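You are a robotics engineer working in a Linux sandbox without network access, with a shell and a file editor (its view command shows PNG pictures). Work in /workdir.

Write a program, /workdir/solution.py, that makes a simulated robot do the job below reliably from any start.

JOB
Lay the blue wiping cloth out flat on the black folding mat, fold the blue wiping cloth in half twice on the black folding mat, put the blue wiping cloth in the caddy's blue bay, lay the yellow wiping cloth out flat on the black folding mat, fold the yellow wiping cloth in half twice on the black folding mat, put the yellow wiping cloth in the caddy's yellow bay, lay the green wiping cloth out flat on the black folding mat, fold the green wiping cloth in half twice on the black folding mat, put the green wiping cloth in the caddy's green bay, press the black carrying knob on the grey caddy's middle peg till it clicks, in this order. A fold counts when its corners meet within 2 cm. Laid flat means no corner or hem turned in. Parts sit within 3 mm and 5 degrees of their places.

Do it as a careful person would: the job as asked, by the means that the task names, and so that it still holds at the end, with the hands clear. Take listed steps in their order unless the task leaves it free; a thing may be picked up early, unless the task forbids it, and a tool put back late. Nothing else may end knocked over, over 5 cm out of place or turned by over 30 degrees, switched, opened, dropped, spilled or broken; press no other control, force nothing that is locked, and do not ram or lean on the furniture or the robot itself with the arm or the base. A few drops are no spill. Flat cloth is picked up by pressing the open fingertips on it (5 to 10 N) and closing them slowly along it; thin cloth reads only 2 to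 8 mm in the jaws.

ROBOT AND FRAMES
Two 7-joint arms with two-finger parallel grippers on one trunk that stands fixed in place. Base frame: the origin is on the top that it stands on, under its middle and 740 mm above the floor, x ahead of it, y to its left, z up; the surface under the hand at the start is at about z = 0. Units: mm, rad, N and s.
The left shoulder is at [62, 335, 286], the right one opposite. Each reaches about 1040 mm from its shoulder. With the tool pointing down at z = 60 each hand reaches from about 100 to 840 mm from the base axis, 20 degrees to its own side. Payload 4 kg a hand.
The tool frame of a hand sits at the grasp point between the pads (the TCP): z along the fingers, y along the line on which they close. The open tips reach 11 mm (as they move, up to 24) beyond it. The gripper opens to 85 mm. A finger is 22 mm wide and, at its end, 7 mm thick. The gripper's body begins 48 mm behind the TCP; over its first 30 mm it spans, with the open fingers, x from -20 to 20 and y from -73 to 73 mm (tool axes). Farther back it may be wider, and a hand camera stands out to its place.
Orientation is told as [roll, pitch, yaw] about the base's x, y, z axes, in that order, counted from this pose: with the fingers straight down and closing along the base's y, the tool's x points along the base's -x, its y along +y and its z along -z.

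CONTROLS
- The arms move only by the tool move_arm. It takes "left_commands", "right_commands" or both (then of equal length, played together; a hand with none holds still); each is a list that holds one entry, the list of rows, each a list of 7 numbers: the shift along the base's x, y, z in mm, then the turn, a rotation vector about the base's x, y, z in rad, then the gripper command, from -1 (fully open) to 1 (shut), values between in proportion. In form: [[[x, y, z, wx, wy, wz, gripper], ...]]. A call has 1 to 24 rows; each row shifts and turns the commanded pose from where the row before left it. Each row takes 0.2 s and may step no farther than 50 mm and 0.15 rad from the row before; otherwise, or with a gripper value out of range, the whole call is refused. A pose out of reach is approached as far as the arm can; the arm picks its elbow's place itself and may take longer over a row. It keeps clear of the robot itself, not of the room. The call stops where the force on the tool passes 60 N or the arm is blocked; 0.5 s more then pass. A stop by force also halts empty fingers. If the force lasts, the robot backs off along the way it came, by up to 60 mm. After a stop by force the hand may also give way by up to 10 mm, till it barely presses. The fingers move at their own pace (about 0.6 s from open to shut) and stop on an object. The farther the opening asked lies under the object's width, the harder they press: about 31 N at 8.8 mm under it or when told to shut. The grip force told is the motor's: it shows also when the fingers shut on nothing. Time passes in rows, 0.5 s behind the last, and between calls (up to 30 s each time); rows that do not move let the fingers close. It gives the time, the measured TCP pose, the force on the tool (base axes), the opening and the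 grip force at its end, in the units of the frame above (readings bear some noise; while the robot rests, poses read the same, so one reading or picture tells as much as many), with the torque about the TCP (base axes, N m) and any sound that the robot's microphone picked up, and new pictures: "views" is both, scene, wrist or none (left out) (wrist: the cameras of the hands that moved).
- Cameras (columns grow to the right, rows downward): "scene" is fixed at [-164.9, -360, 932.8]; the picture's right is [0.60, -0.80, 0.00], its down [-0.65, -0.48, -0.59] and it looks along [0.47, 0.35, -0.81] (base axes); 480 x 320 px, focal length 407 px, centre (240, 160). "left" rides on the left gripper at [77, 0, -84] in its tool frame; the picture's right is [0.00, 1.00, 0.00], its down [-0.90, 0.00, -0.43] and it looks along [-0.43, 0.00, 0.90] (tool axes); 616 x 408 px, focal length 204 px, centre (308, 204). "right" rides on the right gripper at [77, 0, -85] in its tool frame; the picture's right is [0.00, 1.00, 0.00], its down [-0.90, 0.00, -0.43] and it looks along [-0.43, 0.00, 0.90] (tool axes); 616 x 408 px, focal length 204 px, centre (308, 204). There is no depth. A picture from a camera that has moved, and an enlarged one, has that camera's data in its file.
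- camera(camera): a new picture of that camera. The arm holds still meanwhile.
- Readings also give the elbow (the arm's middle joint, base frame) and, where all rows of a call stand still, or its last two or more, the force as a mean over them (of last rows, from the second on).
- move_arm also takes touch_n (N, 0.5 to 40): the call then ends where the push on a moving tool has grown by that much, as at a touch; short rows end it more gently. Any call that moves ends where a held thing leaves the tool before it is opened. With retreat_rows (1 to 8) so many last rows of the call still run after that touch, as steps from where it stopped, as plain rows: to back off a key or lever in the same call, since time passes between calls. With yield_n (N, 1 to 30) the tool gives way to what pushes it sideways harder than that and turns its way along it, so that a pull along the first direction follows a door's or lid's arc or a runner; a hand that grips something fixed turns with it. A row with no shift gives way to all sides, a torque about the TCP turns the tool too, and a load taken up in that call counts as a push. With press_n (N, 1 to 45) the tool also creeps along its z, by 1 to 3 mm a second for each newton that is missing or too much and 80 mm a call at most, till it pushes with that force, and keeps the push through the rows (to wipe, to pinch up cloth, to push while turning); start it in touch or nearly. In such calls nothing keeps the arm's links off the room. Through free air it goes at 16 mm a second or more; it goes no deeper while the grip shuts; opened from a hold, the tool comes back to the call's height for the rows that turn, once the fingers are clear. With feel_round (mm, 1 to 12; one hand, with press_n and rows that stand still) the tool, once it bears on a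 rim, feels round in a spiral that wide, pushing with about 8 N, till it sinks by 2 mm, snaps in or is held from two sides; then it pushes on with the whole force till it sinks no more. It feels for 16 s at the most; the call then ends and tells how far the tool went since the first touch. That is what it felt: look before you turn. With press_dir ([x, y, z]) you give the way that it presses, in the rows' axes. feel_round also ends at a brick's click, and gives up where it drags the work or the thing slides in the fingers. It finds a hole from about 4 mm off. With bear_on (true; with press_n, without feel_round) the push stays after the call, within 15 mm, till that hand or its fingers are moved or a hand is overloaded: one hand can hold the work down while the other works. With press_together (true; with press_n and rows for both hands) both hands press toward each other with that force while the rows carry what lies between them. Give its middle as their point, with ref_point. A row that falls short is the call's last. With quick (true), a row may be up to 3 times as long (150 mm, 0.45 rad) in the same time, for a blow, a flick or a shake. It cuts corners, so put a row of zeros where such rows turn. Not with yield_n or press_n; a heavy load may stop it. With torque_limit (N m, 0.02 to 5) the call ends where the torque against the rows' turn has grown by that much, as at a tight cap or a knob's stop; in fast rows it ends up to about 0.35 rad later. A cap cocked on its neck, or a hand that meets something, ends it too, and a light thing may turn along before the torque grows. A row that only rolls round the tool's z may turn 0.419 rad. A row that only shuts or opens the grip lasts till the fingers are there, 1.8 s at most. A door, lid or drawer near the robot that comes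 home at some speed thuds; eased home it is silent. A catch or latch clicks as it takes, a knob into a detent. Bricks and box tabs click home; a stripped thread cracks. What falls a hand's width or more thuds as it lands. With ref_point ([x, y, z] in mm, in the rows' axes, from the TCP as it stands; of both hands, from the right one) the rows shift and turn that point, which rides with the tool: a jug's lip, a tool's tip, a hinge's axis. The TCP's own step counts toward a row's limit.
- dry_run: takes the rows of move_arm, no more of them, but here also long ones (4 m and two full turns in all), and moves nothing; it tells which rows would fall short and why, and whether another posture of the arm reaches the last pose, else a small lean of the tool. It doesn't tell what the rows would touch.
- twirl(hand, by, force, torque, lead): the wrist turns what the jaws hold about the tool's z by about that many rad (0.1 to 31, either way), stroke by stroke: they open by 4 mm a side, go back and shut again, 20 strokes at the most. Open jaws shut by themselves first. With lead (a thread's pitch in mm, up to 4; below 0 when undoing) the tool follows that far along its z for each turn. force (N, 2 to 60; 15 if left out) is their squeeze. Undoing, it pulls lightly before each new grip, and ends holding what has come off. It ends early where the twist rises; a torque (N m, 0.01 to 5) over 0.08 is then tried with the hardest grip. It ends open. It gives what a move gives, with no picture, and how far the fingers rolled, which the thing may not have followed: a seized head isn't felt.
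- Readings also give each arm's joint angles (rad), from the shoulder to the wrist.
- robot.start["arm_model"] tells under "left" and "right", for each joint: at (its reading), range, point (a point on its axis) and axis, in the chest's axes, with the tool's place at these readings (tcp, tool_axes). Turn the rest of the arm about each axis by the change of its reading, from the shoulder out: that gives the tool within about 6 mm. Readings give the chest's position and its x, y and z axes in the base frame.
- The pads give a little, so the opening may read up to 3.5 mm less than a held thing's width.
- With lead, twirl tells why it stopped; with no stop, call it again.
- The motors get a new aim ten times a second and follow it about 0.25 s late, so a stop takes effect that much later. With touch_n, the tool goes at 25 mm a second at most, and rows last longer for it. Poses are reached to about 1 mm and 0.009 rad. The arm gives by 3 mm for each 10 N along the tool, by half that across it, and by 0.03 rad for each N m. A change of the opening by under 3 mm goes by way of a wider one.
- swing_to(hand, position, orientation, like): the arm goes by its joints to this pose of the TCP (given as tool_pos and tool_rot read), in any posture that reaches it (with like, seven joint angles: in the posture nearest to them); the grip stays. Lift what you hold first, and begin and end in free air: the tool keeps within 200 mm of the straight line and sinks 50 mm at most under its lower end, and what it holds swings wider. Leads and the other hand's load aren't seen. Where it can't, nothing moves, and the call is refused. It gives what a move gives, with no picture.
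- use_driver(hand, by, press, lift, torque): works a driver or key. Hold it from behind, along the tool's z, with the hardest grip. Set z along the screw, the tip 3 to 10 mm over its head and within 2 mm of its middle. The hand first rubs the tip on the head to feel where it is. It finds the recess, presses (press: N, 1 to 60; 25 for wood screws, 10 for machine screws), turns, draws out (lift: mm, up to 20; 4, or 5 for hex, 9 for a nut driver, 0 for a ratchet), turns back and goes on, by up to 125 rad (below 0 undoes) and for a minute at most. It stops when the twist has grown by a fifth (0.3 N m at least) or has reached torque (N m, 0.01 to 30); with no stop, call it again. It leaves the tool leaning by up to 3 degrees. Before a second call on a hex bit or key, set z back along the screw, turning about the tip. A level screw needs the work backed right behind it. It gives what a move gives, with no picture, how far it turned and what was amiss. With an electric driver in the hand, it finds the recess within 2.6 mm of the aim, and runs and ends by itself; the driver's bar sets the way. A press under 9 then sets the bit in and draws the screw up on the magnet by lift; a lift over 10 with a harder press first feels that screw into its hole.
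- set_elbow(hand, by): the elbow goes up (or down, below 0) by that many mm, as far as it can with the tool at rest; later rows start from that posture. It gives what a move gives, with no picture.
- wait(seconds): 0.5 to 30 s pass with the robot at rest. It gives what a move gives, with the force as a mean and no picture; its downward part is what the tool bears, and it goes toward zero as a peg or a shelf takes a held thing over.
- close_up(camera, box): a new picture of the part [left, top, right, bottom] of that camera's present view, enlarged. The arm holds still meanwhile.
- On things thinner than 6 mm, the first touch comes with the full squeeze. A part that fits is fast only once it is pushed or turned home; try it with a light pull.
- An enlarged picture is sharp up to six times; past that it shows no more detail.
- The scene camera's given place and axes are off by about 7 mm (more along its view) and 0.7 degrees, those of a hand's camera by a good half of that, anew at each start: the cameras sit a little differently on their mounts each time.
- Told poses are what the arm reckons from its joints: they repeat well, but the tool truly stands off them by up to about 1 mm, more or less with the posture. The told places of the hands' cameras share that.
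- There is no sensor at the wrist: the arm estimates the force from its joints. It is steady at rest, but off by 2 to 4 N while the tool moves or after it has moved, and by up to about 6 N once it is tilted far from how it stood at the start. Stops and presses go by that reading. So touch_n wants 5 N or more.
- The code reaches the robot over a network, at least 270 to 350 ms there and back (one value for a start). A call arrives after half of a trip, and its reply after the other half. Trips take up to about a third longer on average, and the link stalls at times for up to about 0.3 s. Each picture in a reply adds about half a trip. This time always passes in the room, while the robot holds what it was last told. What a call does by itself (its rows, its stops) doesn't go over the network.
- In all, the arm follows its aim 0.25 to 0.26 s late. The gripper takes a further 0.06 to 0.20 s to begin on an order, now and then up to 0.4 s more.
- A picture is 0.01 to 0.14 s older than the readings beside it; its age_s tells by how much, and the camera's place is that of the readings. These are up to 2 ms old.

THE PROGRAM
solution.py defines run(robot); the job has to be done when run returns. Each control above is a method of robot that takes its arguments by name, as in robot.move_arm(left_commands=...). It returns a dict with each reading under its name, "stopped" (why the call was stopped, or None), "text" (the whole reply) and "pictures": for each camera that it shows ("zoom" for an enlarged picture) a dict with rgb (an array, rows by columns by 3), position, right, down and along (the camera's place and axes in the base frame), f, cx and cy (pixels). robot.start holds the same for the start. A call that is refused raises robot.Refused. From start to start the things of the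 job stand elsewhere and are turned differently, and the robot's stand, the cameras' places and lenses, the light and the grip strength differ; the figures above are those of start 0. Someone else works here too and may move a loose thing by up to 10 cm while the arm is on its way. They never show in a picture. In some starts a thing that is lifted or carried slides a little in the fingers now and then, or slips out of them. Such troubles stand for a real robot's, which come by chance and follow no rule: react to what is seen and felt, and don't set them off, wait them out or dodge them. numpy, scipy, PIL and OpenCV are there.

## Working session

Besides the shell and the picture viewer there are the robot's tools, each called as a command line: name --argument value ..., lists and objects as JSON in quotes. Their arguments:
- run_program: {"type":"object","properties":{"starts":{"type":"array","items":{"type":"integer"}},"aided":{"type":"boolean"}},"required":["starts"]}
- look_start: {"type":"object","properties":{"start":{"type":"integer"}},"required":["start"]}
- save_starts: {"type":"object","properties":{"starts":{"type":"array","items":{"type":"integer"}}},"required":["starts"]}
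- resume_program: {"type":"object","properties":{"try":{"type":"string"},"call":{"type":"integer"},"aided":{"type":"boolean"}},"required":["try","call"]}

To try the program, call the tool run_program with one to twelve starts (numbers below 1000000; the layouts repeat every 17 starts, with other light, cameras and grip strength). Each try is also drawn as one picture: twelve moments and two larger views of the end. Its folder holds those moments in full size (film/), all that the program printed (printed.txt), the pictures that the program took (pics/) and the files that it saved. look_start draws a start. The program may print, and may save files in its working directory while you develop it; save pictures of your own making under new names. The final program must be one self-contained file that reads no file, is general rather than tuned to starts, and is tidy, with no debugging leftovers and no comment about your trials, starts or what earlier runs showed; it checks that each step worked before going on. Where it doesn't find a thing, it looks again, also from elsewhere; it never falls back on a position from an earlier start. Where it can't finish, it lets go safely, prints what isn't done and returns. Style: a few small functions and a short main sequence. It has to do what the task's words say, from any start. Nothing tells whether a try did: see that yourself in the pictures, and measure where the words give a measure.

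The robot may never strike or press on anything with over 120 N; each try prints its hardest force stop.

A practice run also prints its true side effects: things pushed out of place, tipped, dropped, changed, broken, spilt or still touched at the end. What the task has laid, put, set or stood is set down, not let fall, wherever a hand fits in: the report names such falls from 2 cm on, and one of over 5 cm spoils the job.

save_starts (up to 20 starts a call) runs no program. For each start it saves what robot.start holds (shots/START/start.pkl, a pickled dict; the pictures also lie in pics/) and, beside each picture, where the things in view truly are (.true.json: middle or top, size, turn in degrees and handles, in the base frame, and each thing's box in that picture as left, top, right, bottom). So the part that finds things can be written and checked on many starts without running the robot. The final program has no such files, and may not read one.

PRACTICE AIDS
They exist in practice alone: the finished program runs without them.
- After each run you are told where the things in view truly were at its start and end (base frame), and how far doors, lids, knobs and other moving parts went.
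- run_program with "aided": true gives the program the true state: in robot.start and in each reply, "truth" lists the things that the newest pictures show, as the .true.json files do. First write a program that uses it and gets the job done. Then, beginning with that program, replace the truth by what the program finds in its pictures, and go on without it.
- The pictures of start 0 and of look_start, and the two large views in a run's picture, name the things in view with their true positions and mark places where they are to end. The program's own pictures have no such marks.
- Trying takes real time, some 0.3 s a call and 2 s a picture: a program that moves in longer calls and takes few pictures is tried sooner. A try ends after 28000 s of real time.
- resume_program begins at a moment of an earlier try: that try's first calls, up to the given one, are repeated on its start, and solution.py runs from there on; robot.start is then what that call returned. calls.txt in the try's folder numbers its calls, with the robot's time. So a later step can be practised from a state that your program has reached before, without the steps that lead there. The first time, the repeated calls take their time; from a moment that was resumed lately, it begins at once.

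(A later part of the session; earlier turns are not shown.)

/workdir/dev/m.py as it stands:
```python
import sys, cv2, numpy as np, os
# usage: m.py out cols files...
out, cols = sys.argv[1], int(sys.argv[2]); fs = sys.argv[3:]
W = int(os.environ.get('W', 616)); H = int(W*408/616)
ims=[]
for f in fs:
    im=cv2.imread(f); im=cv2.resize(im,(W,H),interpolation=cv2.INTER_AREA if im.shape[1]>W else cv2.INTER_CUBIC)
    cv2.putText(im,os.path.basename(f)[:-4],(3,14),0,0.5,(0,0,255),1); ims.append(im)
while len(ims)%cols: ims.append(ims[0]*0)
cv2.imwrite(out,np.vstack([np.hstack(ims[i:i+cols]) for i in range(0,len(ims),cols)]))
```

View /workdir/v/a.png

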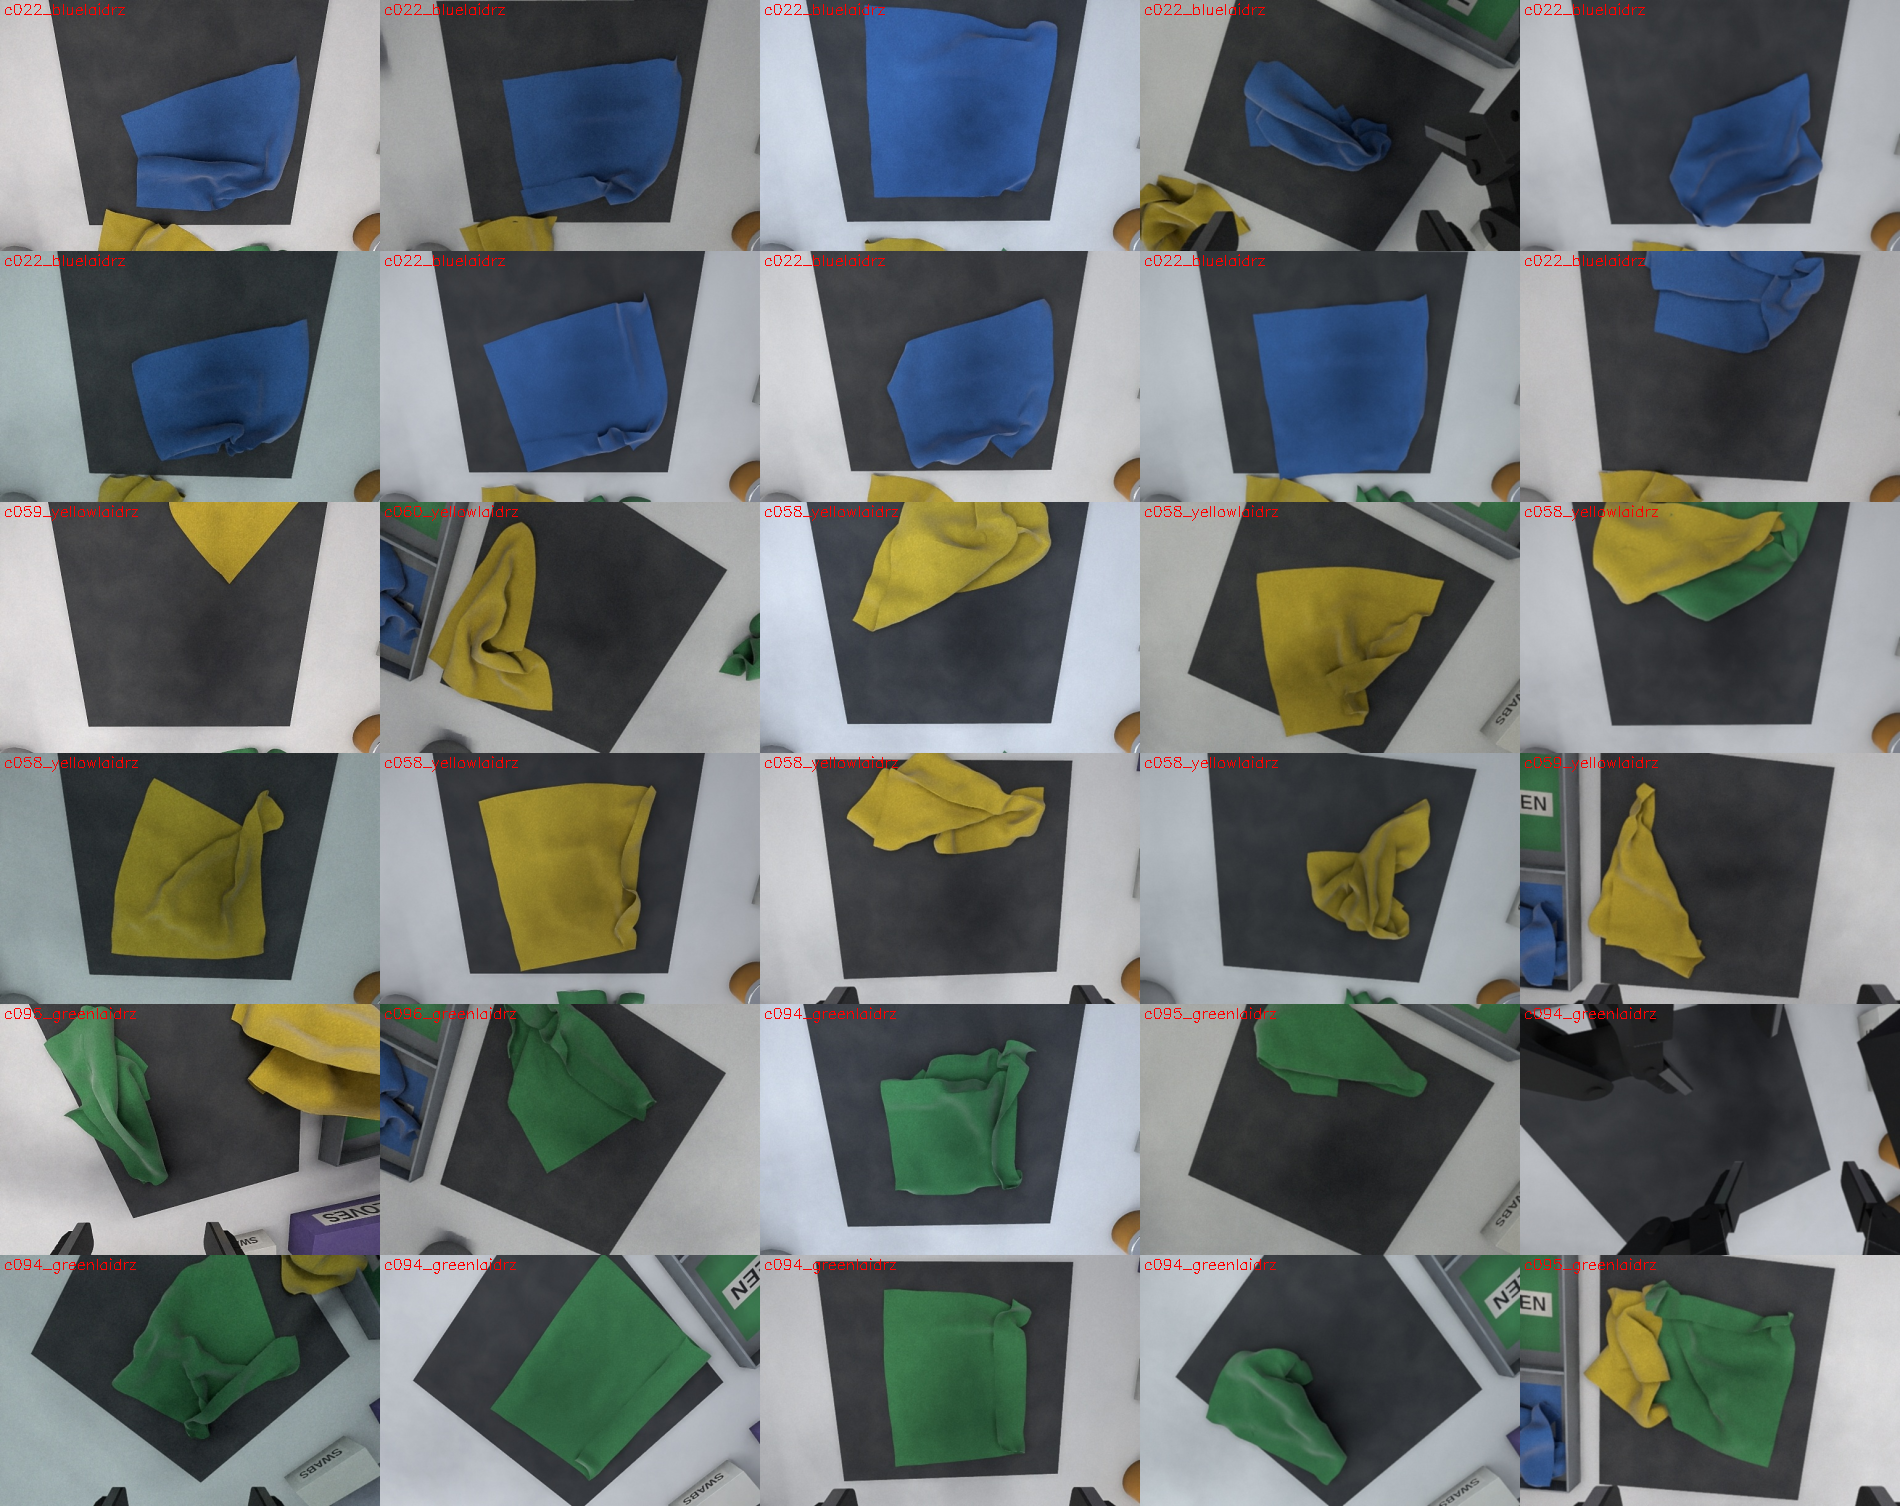

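View /workdir/v/b.png

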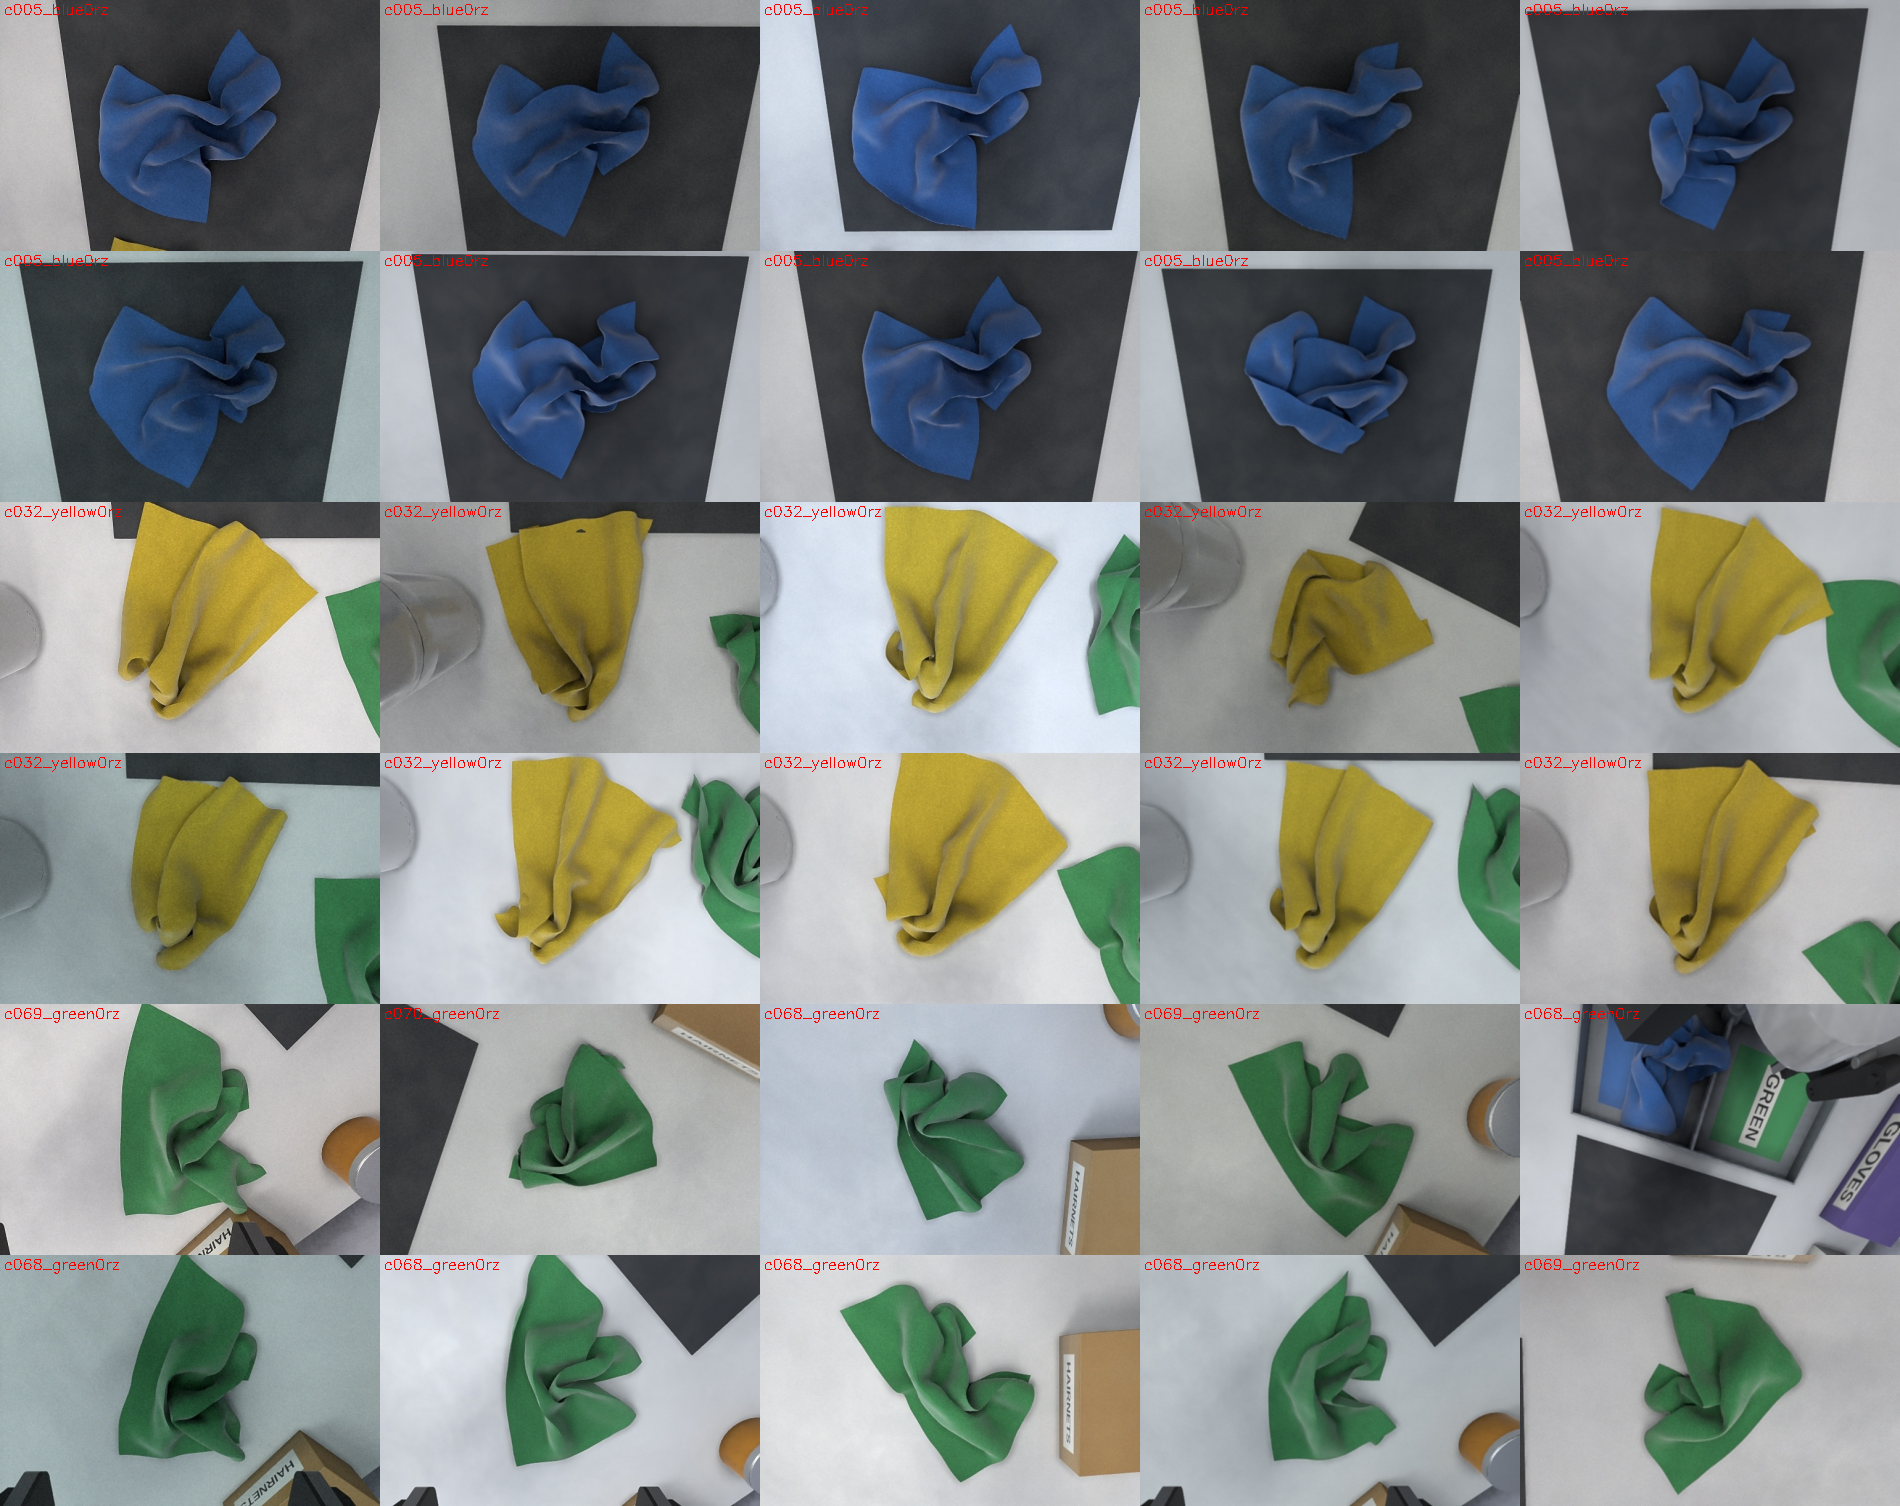

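```bash
cd /workdir; for s in 1 2 3 4 6 8 9 11 13 16; do echo == $s; grep -E "SHORT|REFUSED|\] +[a-z]{3,}.*$" runs/012_start$s/log.txt | grep -v TRUTH | grep -v "touch" | cut -c1-260 | head -8; done
```

```text
== 1
#1 [1] t=2.4 l p=[420.3, 169.7, 280.2] yaw=0.80 F=[1.7, -0.1, -0.2] o=85.2 ff=0.0 j7=1.902 el=[155, 300, 695] 
#2 [3] t=7.0 r p=[419.9, -330.4, 299.7] yaw=-1.57 F=[-0.5, -0.2, -0.6] o=85.2 ff=0.0 j7=1.562 el=[118, -342, 702] 
#4 [5] t=9.8 l p=[419.8, 169.7, 230.3] yaw=0.80 F=[0.8, -0.1, -1.0] o=85.2 ff=0.1 j7=1.897 el=[174, 293, 689] 
#4 [5] t=9.8 r p=[320.7, -121.4, 330.1] yaw=-1.57 F=[-0.6, 0.9, -0.7] o=85.2 ff=0.0 j7=0.862 el=[92, -325, 705] 
#6 [7] t=12.3 r p=[389.5, -120.9, 330.8] yaw=-1.57 F=[-0.3, -0.2, -0.3] o=85.2 ff=0.0 j7=0.925 el=[145, -312, 697] 
#8 [9] t=15.7 r p=[420.4, -380.2, 230.3] yaw=-0.80 F=[-0.8, 0.1, 1.5] o=85.2 ff=0.0 j7=2.007 el=[152, -478, 668] 
#9 [10] t=18.0 l p=[363.2, -8.0, 109.9] yaw=-0.49 F=[0.9, 0.0, 0.0] o=44.0 ff=0.0 j7=2.527 el=[262, 201, 632] 
#10 [12] t=20.2 l p=[362.6, -8.9, 26.9] yaw=-0.49 F=[0.3, 0.1, -0.8] o=44.0 ff=0.1 j7=2.475 el=[292, 159, 592] 
== 2
#1 [1] t=2.6 l p=[370.1, 170.8, 280.3] yaw=0.80 F=[1.2, -0.9, 0.8] o=85.1 ff=0.0 j7=1.84 el=[115, 316, 702] 
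#2 [8] t=15.7 r p=[369.8, -330.1, 300.0] yaw=-1.57 F=[1.3, 1.4, -1.0] o=85.1 ff=0.1 j7=1.583 el=[70, -334, 706] 
#4 [10] t=18.8 l p=[370.0, 169.9, 229.6] yaw=0.80 F=[0.5, -0.1, 0.1] o=85.1 ff=0.2 j7=1.833 el=[137, 308, 699] 
#4 [10] t=18.8 r p=[280.1, -78.3, 330.0] yaw=-1.57 F=[0.3, 0.5, -0.9] o=85.1 ff=0.1 j7=0.696 el=[87, -318, 706] 
#6 [12] t=21.4 r p=[349.2, -78.3, 330.0] yaw=-1.57 F=[1.2, -0.2, -0.6] o=85.1 ff=0.1 j7=0.808 el=[129, -297, 698] 
#8 [15] t=25.1 r p=[370.3, -379.9, 230.3] yaw=-0.80 F=[1.5, 1.5, -1.5] o=85.1 ff=0.1 j7=2.255 el=[99, -409, 697] 
#9 [16] t=27.0 l p=[313.7, 32.1, 110.3] yaw=-0.41 F=[0.5, -0.7, 0.7] o=44.4 ff=0.0 j7=2.382 el=[239, 229, 652] 
#10 [18] t=28.7 l p=[314.0, 32.2, 26.5] yaw=-0.41 F=[-0.6, -0.5, -0.8] o=44.4 ff=0.1 j7=2.299 el=[275, 176, 612] 
== 3
#1 [1] t=2.7 l p=[419.6, 170.6, 280.6] yaw=0.80 F=[3.1, -1.3, 0.8] o=85.3 ff=0.1 j7=1.904 el=[153, 301, 694] 
#2 [4] t=7.6 r p=[420.1, -330.1, 300.5] yaw=-1.57 F=[-0.2, -0.6, -1.5] o=85.3 ff=0.1 j7=1.559 el=[118, -341, 701] 
#4 [6] t=10.5 l p=[420.1, 169.8, 230.1] yaw=0.80 F=[0.5, 1.5, 1.0] o=85.3 ff=0.0 j7=1.895 el=[173, 294, 689] 
#4 [6] t=10.5 r p=[322.6, -151.7, 330.0] yaw=-1.57 F=[-1.4, -0.5, -1.4] o=85.3 ff=0.1 j7=0.963 el=[73, -333, 705] 
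#6 [7] t=12.3 r p=[392.8, -151.8, 328.8] yaw=-1.57 F=[-1.1, -0.5, -1.6] o=85.3 ff=0.1 j7=1.019 el=[133, -319, 700] 
#8 [9] t=15.7 r p=[419.6, -379.9, 230.3] yaw=-0.80 F=[-1.2, -1.0, -2.5] o=85.3 ff=0.0 j7=2.096 el=[147, -456, 678] 
#9 [10] t=17.5 l p=[373.5, -41.8, 110.1] yaw=-0.59 F=[0.8, 0.8, -0.9] o=44.0 ff=0.1 j7=2.602 el=[273, 182, 616] 
#10 [12] t=19.0 l p=[373.4, -41.5, 26.9] yaw=-0.59 F=[0.7, 1.1, 0.6] o=44.0 ff=0.1 j7=2.541 el=[303, 148, 576] 
== 4
#1 [2] t=2.9 l p=[419.8, 170.3, 280.4] yaw=0.80 F=[1.5, -0.6, -1.1] o=85.3 ff=0.0 j7=1.909 el=[154, 300, 695] 
#2 [8] t=15.6 r p=[420.0, -329.9, 299.4] yaw=-1.57 F=[-0.3, 0.2, 0.4] o=85.3 ff=0.1 j7=1.536 el=[120, -348, 701] 
#4 [10] t=18.5 l p=[420.2, 169.6, 229.9] yaw=0.80 F=[-0.4, 1.3, 0.6] o=85.3 ff=0.0 j7=1.902 el=[174, 293, 689] 
#4 [10] t=18.5 r p=[322.0, -108.8, 330.0] yaw=-1.57 F=[-1.0, 0.3, 0.0] o=85.3 ff=0.0 j7=0.813 el=[103, -326, 704] 
#6 [12] t=21.0 r p=[390.5, -107.6, 329.7] yaw=-1.57 F=[-1.1, -0.5, 0.5] o=85.3 ff=0.0 j7=0.867 el=[160, -314, 693] 
#8 [14] t=24.3 r p=[420.1, -379.8, 230.3] yaw=-0.80 F=[-1.5, 1.0, 0.1] o=85.3 ff=0.0 j7=1.908 el=[157, -506, 654] 
#9 [15] t=26.7 l p=[380.3, -5.9, 110.0] yaw=2.44 F=[-0.3, 1.2, 0.5] o=44.5 ff=0.0 j7=0.597 el=[107, 26, 572] 
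#10 [18] t=28.1 l p=[380.6, -5.0, 26.4] yaw=2.44 F=[-0.2, 0.1, 2.3] o=44.9 ff=0.2 j7=0.71 el=[134, -3, 532] 
== 6
#1 [1] t=2.4 l p=[419.5, 170.1, 280.4] yaw=0.80 F=[1.1, 0.4, -0.3] o=85.2 ff=0.1 j7=1.913 el=[152, 300, 695] 
#2 [4] t=7.3 r p=[420.2, -330.4, 300.4] yaw=-1.57 F=[-1.9, 0.5, -1.2] o=85.2 ff=0.1 j7=1.559 el=[120, -341, 702] 
#4 [6] t=10.0 l p=[419.9, 170.2, 229.9] yaw=0.80 F=[-0.3, -0.2, 0.0] o=85.2 ff=0.0 j7=1.908 el=[172, 292, 690] 
#4 [6] t=10.0 r p=[374.4, -90.3, 329.8] yaw=-1.57 F=[-1.5, -0.5, -0.1] o=85.2 ff=0.1 j7=0.836 el=[149, -301, 695] 
#6 [8] t=12.5 r p=[443.4, -89.1, 330.8] yaw=-1.57 F=[-0.6, -2.2, -0.7] o=85.2 ff=0.0 j7=0.92 el=[198, -283, 680] 
#8 [10] t=16.0 r p=[420.0, -380.5, 230.1] yaw=-0.80 F=[-1.9, -0.3, 0.0] o=85.2 ff=0.1 j7=2.197 el=[145, -427, 685] 
#9 [11] t=17.8 l p=[406.7, 13.9, 109.8] yaw=-0.44 F=[0.3, 0.4, 0.0] o=44.4 ff=0.1 j7=2.609 el=[278, 214, 626] 
#10 [12] t=19.2 l p=[407.3, 15.0, 26.3] yaw=-0.44 F=[0.2, -0.5, -0.1] o=44.4 ff=0.0 j7=2.567 el=[313, 179, 585] 
== 8
#1 [1] t=2.6 l p=[420.4, 169.8, 280.1] yaw=0.80 F=[1.0, -0.5, -0.4] o=85.1 ff=0.0 j7=1.909 el=[153, 301, 694] 
#2 [8] t=15.1 r p=[420.3, -329.7, 299.9] yaw=-1.57 F=[-0.2, -1.4, -0.1] o=85.1 ff=0.1 j7=1.564 el=[121, -337, 702] 
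#4 [10] t=17.9 l p=[419.9, 169.9, 230.1] yaw=0.80 F=[-1.2, -2.1, -1.3] o=85.1 ff=0.1 j7=1.904 el=[173, 293, 690] 
#4 [10] t=17.9 r p=[361.9, -88.1, 329.9] yaw=-1.57 F=[-0.3, -1.2, -0.8] o=85.1 ff=0.1 j7=0.831 el=[138, -300, 698] 
#6 [11] t=20.4 r p=[430.8, -86.7, 330.9] yaw=-1.57 F=[-0.5, -1.5, 0.3] o=85.1 ff=0.1 j7=0.909 el=[189, -282, 684] 
#8 [14] t=23.9 r p=[419.9, -379.6, 230.3] yaw=-0.80 F=[1.0, -0.8, 0.9] o=85.1 ff=0.1 j7=2.079 el=[149, -458, 676] 
#9 [15] t=26.3 l p=[402.5, 21.1, 110.3] yaw=-0.50 F=[1.3, -0.1, 0.0] o=44.5 ff=0.0 j7=2.656 el=[277, 220, 627] 
#10 [18] t=28.4 l p=[402.5, 19.9, 27.4] yaw=-0.50 F=[0.5, 0.4, 2.5] o=44.5 ff=0.1 j7=2.604 el=[313, 184, 588] 
== 9
#1 [1] t=2.5 l p=[419.9, 170.2, 280.6] yaw=0.80 F=[1.3, -0.4, 0.2] o=85.0 ff=0.1 j7=1.899 el=[155, 301, 694] 
#2 [8] t=14.3 r p=[419.9, -330.0, 299.9] yaw=-1.57 F=[-2.0, -0.1, -0.1] o=85.0 ff=0.1 j7=1.555 el=[119, -342, 701] 
#4 [10] t=17.2 l p=[419.6, 169.7, 230.0] yaw=0.80 F=[1.1, -0.6, 0.8] o=85.0 ff=0.0 j7=1.906 el=[172, 290, 690] 
#4 [10] t=17.2 r p=[348.6, -94.1, 329.7] yaw=-1.57 F=[-1.7, 2.1, -0.6] o=85.0 ff=0.0 j7=0.812 el=[129, -311, 701] 
#6 [11] t=19.3 r p=[419.2, -94.4, 329.4] yaw=-1.57 F=[-1.2, -1.1, -2.5] o=85.0 ff=0.1 j7=0.902 el=[178, -293, 688] 
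#8 [13] t=22.9 r p=[421.0, -379.2, 230.5] yaw=-0.80 F=[-3.3, 0.4, -0.6] o=85.0 ff=0.1 j7=1.927 el=[156, -502, 658] 
#9 [15] t=25.2 l p=[404.1, 1.7, 110.1] yaw=2.42 F=[2.1, 0.3, 0.7] o=44.4 ff=0.1 j7=0.663 el=[126, 23, 565] 
#10 [17] t=26.8 l p=[404.4, 3.6, 26.9] yaw=2.42 F=[0.7, 0.6, -0.6] o=44.4 ff=0.0 j7=0.759 el=[153, -2, 524] 
== 11
#1 [1] t=2.3 l p=[419.5, 170.6, 280.6] yaw=0.80 F=[0.2, -0.2, 1.7] o=85.3 ff=0.0 j7=1.904 el=[153, 300, 695] 
#2 [7] t=15.3 r p=[420.4, -330.2, 299.7] yaw=-1.57 F=[1.9, 1.1, -1.6] o=85.3 ff=0.0 j7=1.567 el=[120, -336, 701] 
#4 [9] t=17.5 l p=[419.8, 170.1, 229.7] yaw=0.80 F=[0.6, -0.1, 2.3] o=85.3 ff=0.0 j7=1.899 el=[173, 293, 689] 
#4 [9] t=17.5 r p=[343.8, -93.1, 330.5] yaw=-1.57 F=[-0.6, -0.2, -1.4] o=85.3 ff=0.1 j7=0.82 el=[123, -306, 700] 
#6 [10] t=19.2 r p=[414.5, -92.9, 330.2] yaw=-1.57 F=[-0.4, 0.0, -0.1] o=85.3 ff=0.0 j7=0.908 el=[175, -288, 689] 
#8 [12] t=22.1 r p=[419.6, -380.2, 230.2] yaw=-0.80 F=[0.7, 1.3, -0.7] o=85.3 ff=0.1 j7=1.939 el=[155, -502, 658] 
#9 [14] t=24.4 l p=[383.6, 17.9, 109.5] yaw=-0.47 F=[-0.7, -1.7, -0.2] o=43.5 ff=0.0 j7=2.599 el=[269, 216, 633] 
#10 [16] t=26.6 l p=[383.7, 16.8, 26.9] yaw=-0.47 F=[-1.2, -0.1, 0.8] o=43.5 ff=0.0 j7=2.548 el=[301, 177, 593] 
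== 13
#1 [1] t=2.1 l p=[420.4, 170.1, 279.9] yaw=0.80 F=[1.6, -2.4, 1.7] o=85.1 ff=0.1 j7=1.915 el=[154, 298, 694] 
#2 [7] t=15.1 r p=[420.7, -330.1, 299.9] yaw=-1.57 F=[0.7, -0.4, -0.2] o=85.1 ff=0.1 j7=1.574 el=[119, -335, 701] 
#4 [9] t=18.0 l p=[420.2, 169.9, 229.9] yaw=0.80 F=[0.5, -0.6, 1.6] o=85.1 ff=0.1 j7=1.909 el=[173, 292, 688] 
#4 [9] t=18.0 r p=[366.4, -84.7, 330.5] yaw=-1.57 F=[0.3, -0.6, -0.7] o=85.1 ff=0.1 j7=0.836 el=[141, -297, 696] 
#6 [11] t=20.5 r p=[435.8, -83.5, 330.8] yaw=-1.57 F=[-0.6, -1.4, 0.4] o=85.1 ff=0.1 j7=0.901 el=[195, -282, 680] 
#8 [13] t=23.4 r p=[419.1, -380.4, 230.2] yaw=-0.80 F=[-0.8, 0.2, 0.3] o=85.1 ff=0.0 j7=2.162 el=[144, -439, 683] 
#9 [14] t=25.0 l p=[390.7, 14.2, 109.6] yaw=-0.36 F=[0.4, 0.0, 1.7] o=44.4 ff=0.1 j7=2.522 el=[267, 211, 631] 
#10 [15] t=26.5 l p=[391.7, 15.3, 26.5] yaw=-0.36 F=[1.4, -1.1, 0.6] o=44.4 ff=0.1 j7=2.461 el=[306, 177, 591] 
== 16
#1 [1] t=2.3 l p=[419.7, 170.2, 280.0] yaw=0.80 F=[0.4, 0.3, 0.5] o=85.3 ff=0.1 j7=1.909 el=[152, 298, 695] 
#2 [9] t=15.2 r p=[420.2, -330.2, 299.6] yaw=-1.57 F=[0.1, -0.8, 0.0] o=85.3 ff=0.0 j7=1.567 el=[121, -337, 701] 
#4 [11] t=18.0 l p=[420.2, 170.1, 229.9] yaw=0.80 F=[1.3, 0.0, -0.3] o=85.3 ff=0.2 j7=1.904 el=[172, 292, 690] 
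#4 [11] t=18.0 r p=[382.4, -102.3, 329.9] yaw=-1.57 F=[-0.7, -0.6, -1.4] o=85.3 ff=0.0 j7=0.895 el=[145, -299, 696] 
#6 [12] t=20.5 r p=[451.3, -101.3, 331.0] yaw=-1.57 F=[0.9, -0.8, 0.5] o=85.3 ff=0.1 j7=0.967 el=[197, -282, 680] 
#8 [15] t=24.0 r p=[420.5, -379.1, 229.9] yaw=-0.80 F=[-0.3, 0.2, 0.5] o=85.3 ff=0.1 j7=1.923 el=[156, -502, 656] 
#9 [16] t=26.8 l p=[447.0, -16.5, 110.4] yaw=2.24 F=[1.7, 1.7, -0.9] o=44.4 ff=0.2 j7=0.794 el=[164, 20, 551] 
#10 [19] t=28.3 l p=[447.2, -16.1, 27.6] yaw=2.24 F=[2.4, 1.2, 3.1] o=44.7 ff=0.3 j7=0.869 el=[186, -2, 510] 
```

```bash
cd /workdir; cut -c1-200 runs/012_start4/log.txt | head -60; python3 - <<'E'
import pickle
s=pickle.load(open('shots/0/start.pkl','rb'))
print(s['arm_model'])
E
```

```text
#1 [2] t=2.9 l p=[419.8, 170.3, 280.4] yaw=0.80 F=[1.5, -0.6, -1.1] o=85.3 ff=0.0 j7=1.909 el=[154, 300, 695] 
  joints [0.36, 0.237, -0.068, 1.676, 0.016, 1.232, 1.909]
#2 [8] t=15.6 r p=[420.0, -329.9, 299.4] yaw=-1.57 F=[-0.3, 0.2, 0.4] o=85.3 ff=0.1 j7=1.536 el=[120, -348, 701] 
  joints [-0.202, 0.154, -0.23, 1.723, 0.033, 1.271, 1.536]
   TRUTH  [[392, 8, 3], [364, -102, 3], [343, -204, 13], [273, -27, 3]] 0.4 top 55.0 [321.0, -76.0, 17.0] {}
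#4 [10] t=18.5 l p=[420.2, 169.6, 229.9] yaw=0.80 F=[-0.4, 1.3, 0.6] o=85.3 ff=0.0 j7=1.902 el=[174, 293, 689] 
#4 [10] t=18.5 r p=[322.0, -108.8, 330.0] yaw=-1.57 F=[-1.0, 0.3, 0.0] o=85.3 ff=0.0 j7=0.813 el=[103, -326, 704] 
   TRUTH blue0 [[392, 8, 3], [364, -102, 3], [343, -204, 13], [273, -27, 3]] 0.4 top 55.0 [321.0, -76.0, 17.0] {}
#6 [12] t=21.0 r p=[390.5, -107.6, 329.7] yaw=-1.57 F=[-1.1, -0.5, 0.5] o=85.3 ff=0.0 j7=0.867 el=[160, -314, 693] 
#8 [14] t=24.3 r p=[420.1, -379.8, 230.3] yaw=-0.80 F=[-1.5, 1.0, 0.1] o=85.3 ff=0.0 j7=1.908 el=[157, -506, 654] 
   TRUTH  [[392, 8, 3], [364, -102, 3], [343, -204, 13], [273, -27, 3]] 0.4 top 55.0 [321.0, -76.0, 17.0] {}
#9 [15] t=26.7 l p=[380.3, -5.9, 110.0] yaw=2.44 F=[-0.3, 1.2, 0.5] o=44.5 ff=0.0 j7=0.597 el=[107, 26, 572] 
#10 [18] t=28.1 l p=[380.6, -5.0, 26.4] yaw=2.44 F=[-0.2, 0.1, 2.3] o=44.9 ff=0.2 j7=0.71 el=[134, -3, 532] 
#11 [25] t=31.4 l p=[367.0, -24.2, 27.7] yaw=2.44 F=[0.9, 3.3, 7.6] o=4.4 ff=4.5 j7=0.649 el=[120, -6, 532] 
#12 [29] t=33.2 l p=[365.0, 36.2, 88.3] yaw=2.44 F=[-1.5, 0.4, -1.5] o=2.4 ff=23.8 j7=0.714 el=[112, 37, 584] 
   TRUTH  [[366, 36, 60], [433, -59, 3], [351, -200, 3], [280, -15, 3]] 0.48 top 86.0 [342.0, -47.0, 26.0] {}
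#13 [40] t=39.0 r p=[420.2, -51.9, 112.5] yaw=-2.11 F=[2.3, -10.3, 3.0] o=44.5 ff=0.0 j7=-0.565 el=[432, -370, 478] 
SHORT right 55 [-0.113, 1.169, -1.412, 1.801, 1.204, 1.237, -0.593]
#14 [43] t=40.2 r p=[424.4, -46.6, 81.5] yaw=-2.11 F=[4.1, -9.0, 34.8] o=44.5 ff=0.0 j7=-0.593 el=[441, -384, 455] 
#15 [48] t=42.9 r p=[417.6, -48.0, 97.5] yaw=-2.11 F=[5.6, -10.1, 13.6] o=33.7 ff=0.1 j7=-0.644 el=[455, -382, 423] 
SHORT left 191 [1.464, 0.675, 1.093, 1.936, -0.77, 0.976, 0.703]
#16 [50] t=44.1 l p=[362.9, 40.5, 125.9] yaw=3.14 F=[-7.2, 12.0, -3.8] o=2.4 ff=24.3 j7=0.703 el=[97, 65, 611] 
SHORT right 218 [-0.084, 1.255, -1.707, 1.717, 1.223, 1.6, -0.644]
#16 [50] t=44.1 r p=[416.4, -49.4, 145.2] yaw=-3.14 F=[5.9, -9.4, 0.3] o=0.0 ff=16.6 j7=-0.644 el=[455, -376, 423] 
   TRUTH up [[364, 39, 98], [441, -2, 3], [356, -187, 3], [298, 4, 3]] 0.45 top 124.0 [351.0, -33.0, 40.0] {}
#17 [54] t=45.7 l p=[361.3, 38.0, 125.7] yaw=3.14 F=[-0.1, 0.6, -1.1] o=2.4 ff=24.0 j7=0.684 el=[94, 61, 609] stopped in row 4 (right hand): the force on the tool changed by as much as was asked (hand
#17 [54] t=45.7 r p=[413.9, -54.5, 145.4] yaw=-3.14 F=[-1.1, -0.5, 0.6] o=0.0 ff=17.5 j7=-0.648 el=[454, -380, 426] stopped in row 4 (right hand): the force on the tool changed by as much as was asked
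   TRUTH stretched [[363, 37, 98], [441, -2, 3], [356, -187, 3], [298, 4, 3]] 0.44 top 123.0 [350.0, -33.0, 39.0] {}
SHORT left 18 [2.218, 0.515, 1.393, 1.813, -0.506, 1.183, 0.086]
#18 [60] t=48.3 l p=[195.4, -50.6, 245.4] yaw=3.14 F=[-25.9, 9.8, -19.5] o=2.4 ff=23.6 j7=0.086 el=[-60, 154, 648] 
SHORT right 12 [-0.318, 0.984, -2.18, 2.094, 0.737, 1.56, -1.038]
#18 [60] t=48.3 r p=[217.8, -138.2, 264.2] yaw=-3.14 F=[25.5, -6.3, 18.5] o=0.0 ff=16.9 j7=-1.038 el=[384, -452, 523] 
SHORT left 12 [1.344, 0.998, 0.939, 1.627, -0.932, 0.939, 0.693]
#19 [69] t=51.8 l p=[434.8, -50.2, 31.1] yaw=3.14 F=[-32.6, 7.9, -24.7] o=2.4 ff=23.5 j7=0.693 el=[148, -16, 509] 
SHORT right 13 [-0.379, 1.494, -1.662, 1.819, 1.361, 1.504, -0.469]
#19 [69] t=51.8 r p=[453.5, -140.0, 47.6] yaw=-3.14 F=[28.1, -6.6, 27.9] o=0.0 ff=17.5 j7=-0.469 el=[444, -496, 324] 
SHORT left 12 [1.377, 0.894, 1.021, 1.548, -0.782, 1.098, 0.59]
#20 [74] t=54.2 l p=[435.4, -49.8, 108.4] yaw=3.14 F=[-35.3, 10.2, -36.5] o=45.6 ff=0.0 j7=0.59 el=[132, 5, 545] 
#20 [74] t=54.2 r p=[454.4, -141.8, 123.1] yaw=-3.14 F=[33.0, -6.7, 35.3] o=45.2 ff=0.2 j7=-0.461 el=[436, -497, 372] 
#21 [76] t=56.8 l p=[388.7, 40.4, 239.1] yaw=0.80 F=[3.6, 0.2, -7.4] o=85.3 ff=0.0 j7=1.717 el=[202, 265, 676] stopped in row 6 (left hand): the arm was blocked (hand on the other arm); the commanded 
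#21 [76] t=56.8 r p=[380.8, -71.0, 258.2] yaw=-1.57 F=[-6.9, -1.6, 7.8] o=85.3 ff=0.2 j7=0.298 el=[449, -374, 439] stopped in row 6 (left hand): the arm was blocked (hand on the other arm); the comman
   TRUTH bluelaid [[436, -41, 3], [371, -44, 3], [276, -158, 3], [256, -43, 3]] 0.31 top 45.0 [350.0, -86.0, 15.0] {}
#23 [78] t=58.5 r p=[453.0, -69.5, 255.8] yaw=-1.57 F=[-1.6, -0.1, 0.3] o=85.3 ff=0.2 j7=0.607 el=[435, -388, 469] 
   TRUTH  [[436, -41, 3], [371, -44, 3], [276, -158, 3], [256, -43, 3]] 0.31 top 45.0 [350.0, -86.0, 15.0] {}
#25 [80] t=61.0 r p=[422.2, -378.1, 227.4] yaw=-0.80 F=[-0.8, 0.6, 0.5] o=85.3 ff=0.1 j7=1.646 el=[333, -626, 408] 
#26 [81] t=62.4 l p=[345.3, -91.7, 111.7] yaw=0.00 F=[-0.8, 0.1, -0.2] o=70.4 ff=0.0 j7=2.171 el=[296, 163, 591] 
#27 [82] t=63.8 l p=[344.5, -91.2, 26.8] yaw=0.00 F=[0.6, 2.6, 1.0] o=70.4 ff=0.1 j7=2.157 el=[320, 134, 552] 
#28 [91] t=67.2 l p=[345.7, -78.8, 28.7] yaw=0.00 F=[1.5, 1.1, 7.1] o=10.5 ff=23.8 j7=2.162 el=[320, 142, 558] 
#29 [108] t=72.4 l p=[276.3, 165.1, 198.3] yaw=0.80 F=[-0.3, 1.3, -1.2] o=40.5 ff=0.1 j7=2.054 el=[92, 331, 704] 
   TRUTH  [[188, -364, 1], [214, -433, 18], [307, -278, 1], [160, -270, 3]] 0.32 top 55.0 [217.0, -337.0, 19.0] {}
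#31 [111] t=75.3 l p=[418.6, 170.6, 228.6] yaw=0.80 F=[-0.5, 2.0, -1.4] o=85.3 ff=0.1 j7=2.143 el=[191, 323, 686] 
#31 [111] t=75.3 r p=[219.9, -366.9, 327.1] yaw=-1.57 F=[0.4, -0.1, -0.2] o=85.3 ff=0.0 j7=1.072 el=[71, -637, 573] 
   TRUTH yellow0 [[188, -364, 1], [214, -433, 18], [307, -278, 1], [160, -270, 3]] 0.32 top 55.0 [217.0, -337.0, 19.0] {}
#33 [113] t=77.0 r p=[289.8, -367.6, 326.7] yaw=-1.57 F=[-1.7, 0.3, 0.8] o=85.3 ff=0.0 j7=1.133 el=[128, -627, 575] 
   TRUTH  [[188, -364, 1], [214, -433, 18], [307, -278, 1], [160, -270, 3]] 0.32 top 55.0 [217.0, -337.0, 19.0] {}
#35 [114] t=78.9 r p=[293.9, -286.5, 107.5] yaw=-0.99 F=[-0.8, 0.3, 0.4] o=44.5 ff=0.2 j7=1.127 el=[321, -588, 491] 
#36 [116] t=80.4 r p=[294.1, -286.3, 24.9] yaw=-0.99 F=[0.7, -1.0, 5.8] o=44.9 ff=0.7 j7=0.99 el=[362, -583, 433] 
#37 [123] t=83.6 r p=[274.4, -298.8, 26.5] yaw=-0.99 F=[-0.6, 1.4, 4.5] o=1.7 ff=23.9 j7=0.97 el=[351, -593, 439] 
#38 [131] t=86.5 r p=[359.4, -0.1, 39.6] yaw=-0.99 F=[-1.2, 1.1, 0.2] o=1.7 ff=23.9 j7=0.89 el=[457, -299, 419] 
#39 [144] t=94.3 r p=[359.8, -0.3, 120.6] yaw=-0.99 F=[-0.6, 0.7, -0.1] o=44.9 ff=0.0 j7=0.937 el=[440, -311, 465] 
{'left': {'at': [0.34854, 0.39567, -0.34243, 1.27618, 0.1302, 1.49051, 2.46493], 'range': [[-3.05433, 3.05433], [-2.19911, 2.19911], [-3.05433, 3.05433], [0.03491, 2.53073], [-3.05433, 3.05433], [-2.04204, 2.04204], [-3.05433, 3.05433]], 'point': [[60.0, 330.0, -128.3], [61.8, 335.1, 0.0], [140.2, 313.3, 194.2], [212.5, 280.7, 389.1], [370.6, 145.6, 373.4], [452.8, 79.3, 364.9], [452.8, 79.1, 197.5]], 'axis': [[0.0, 0.0, -1.0], [0.3416, 0.9398, 0.0], [0.3623, -0.1317, 0.9227], [0.613, 0.7794, -0.1294], [0.7771, -0.6244, -0.0795], [0.6264, 0.7795, 0.0], [0.0005, -0.0004, -1.0]], 'slides': [False, False, False, False, False, False, False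], 'tcp': [452.8, 79.0, 55.4], 'tool_axes': [[-1.0, 0.0003, -0.0005], [0.0003, 1.0, -0.0004], [0.0005, -0.0004, -1.0]]}, 'right': {'at': [-0.71628, 0.66898, -1.23587, 1.55299, 0.63984, 1.37986, 2.56354], 'range': [[-3.05433, 3.05433], [-2.19911, 2.19911], [-3.05433, 3.05433], [0.03491, 2.53073], [-3.05433, 3.05433], [-2.04204, 2.04204], [-3.05433, 3.05433]], 'point': [[60.0, -330.0, -128.3], [56.5, -334.1, 0.0], [150.7, -424.5, 165.1], [246.9, -505.5, 333.8], [416.2, -389.2, 298.0], [503.3, -332.3, 277.9], [503.2, -332.3, 110.4]], 'axis': [[0.0, 0.0, 1.0], [0.6566, 0.7542, 0.0], [-0.4678, 0.4072, -0.7845], [-0.3429, 0.7344, 0.5857], [-0.8228, -0.5356, 0.1899], [-0.5457, 0.838, -0.0006], [-0.0002, 0.0005, 1.0]], 'slides': [False, False, False, False, False, False, False], 'tcp': [503.3, -332.3, -31.6], 'tool_axes': [[-1.0, 0.0009, -0.0002], [0.0009, 1.0, -0.0005], [0.0002, -0.0005, -1.0]]}}
```

```bash
cd /workdir
ls runs/009_start5 runs/010_start5 runs/011_start5 runs/008_start5 | head -70
```

```text
runs/008_start5:
c002_beforerz.jpg
c004_siderz.jpg
c009_rub5_30rz.jpg
c014_rub-3_30rz.jpg
c019_rub0_-30rz.jpg
c023_pinchrz.jpg
c025_pinchedrz.jpg
calls.txt
film
film.png
log.pkl
log.txt
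pics
printed.txt
solution.py

runs/009_start5:
c002_beforerz.jpg
c007_rub5_30rz.jpg
c012_rub-3_30rz.jpg
c017_rub0_-30rz.jpg
c021_pinchrz.jpg
c023_pinchedrz.jpg
calls.txt
film
film.png
log.pkl
log.txt
pics
printed.txt
solution.py

runs/010_start5:
c003_beforerz.jpg
c008_rub5_30rz.jpg
c013_rub-3_30rz.jpg
c018_rub0_-30rz.jpg
c022_pinchrz.jpg
c024_pinchedrz.jpg
calls.txt
film
film.png
log.pkl
log.txt
pics
printed.txt
solution.py

runs/011_start5:
c007_smallrz.jpg
c013_midrz.jpg
c019_edgerz.jpg
c025_crossrz.jpg
c031_deeprz.jpg
calls.txt
film
film.png
log.pkl
log.txt
pics
printed.txt
solution.py
```

```bash
cd /workdir; W=500 python3 dev/m.py v/a.png 3 runs/010_start5/c003* runs/010_start5/c018* runs/010_start5/c022* runs/010_start5/c024* runs/011_start5/c007* runs/011_start5/c019*
```

```text
(no output)
```

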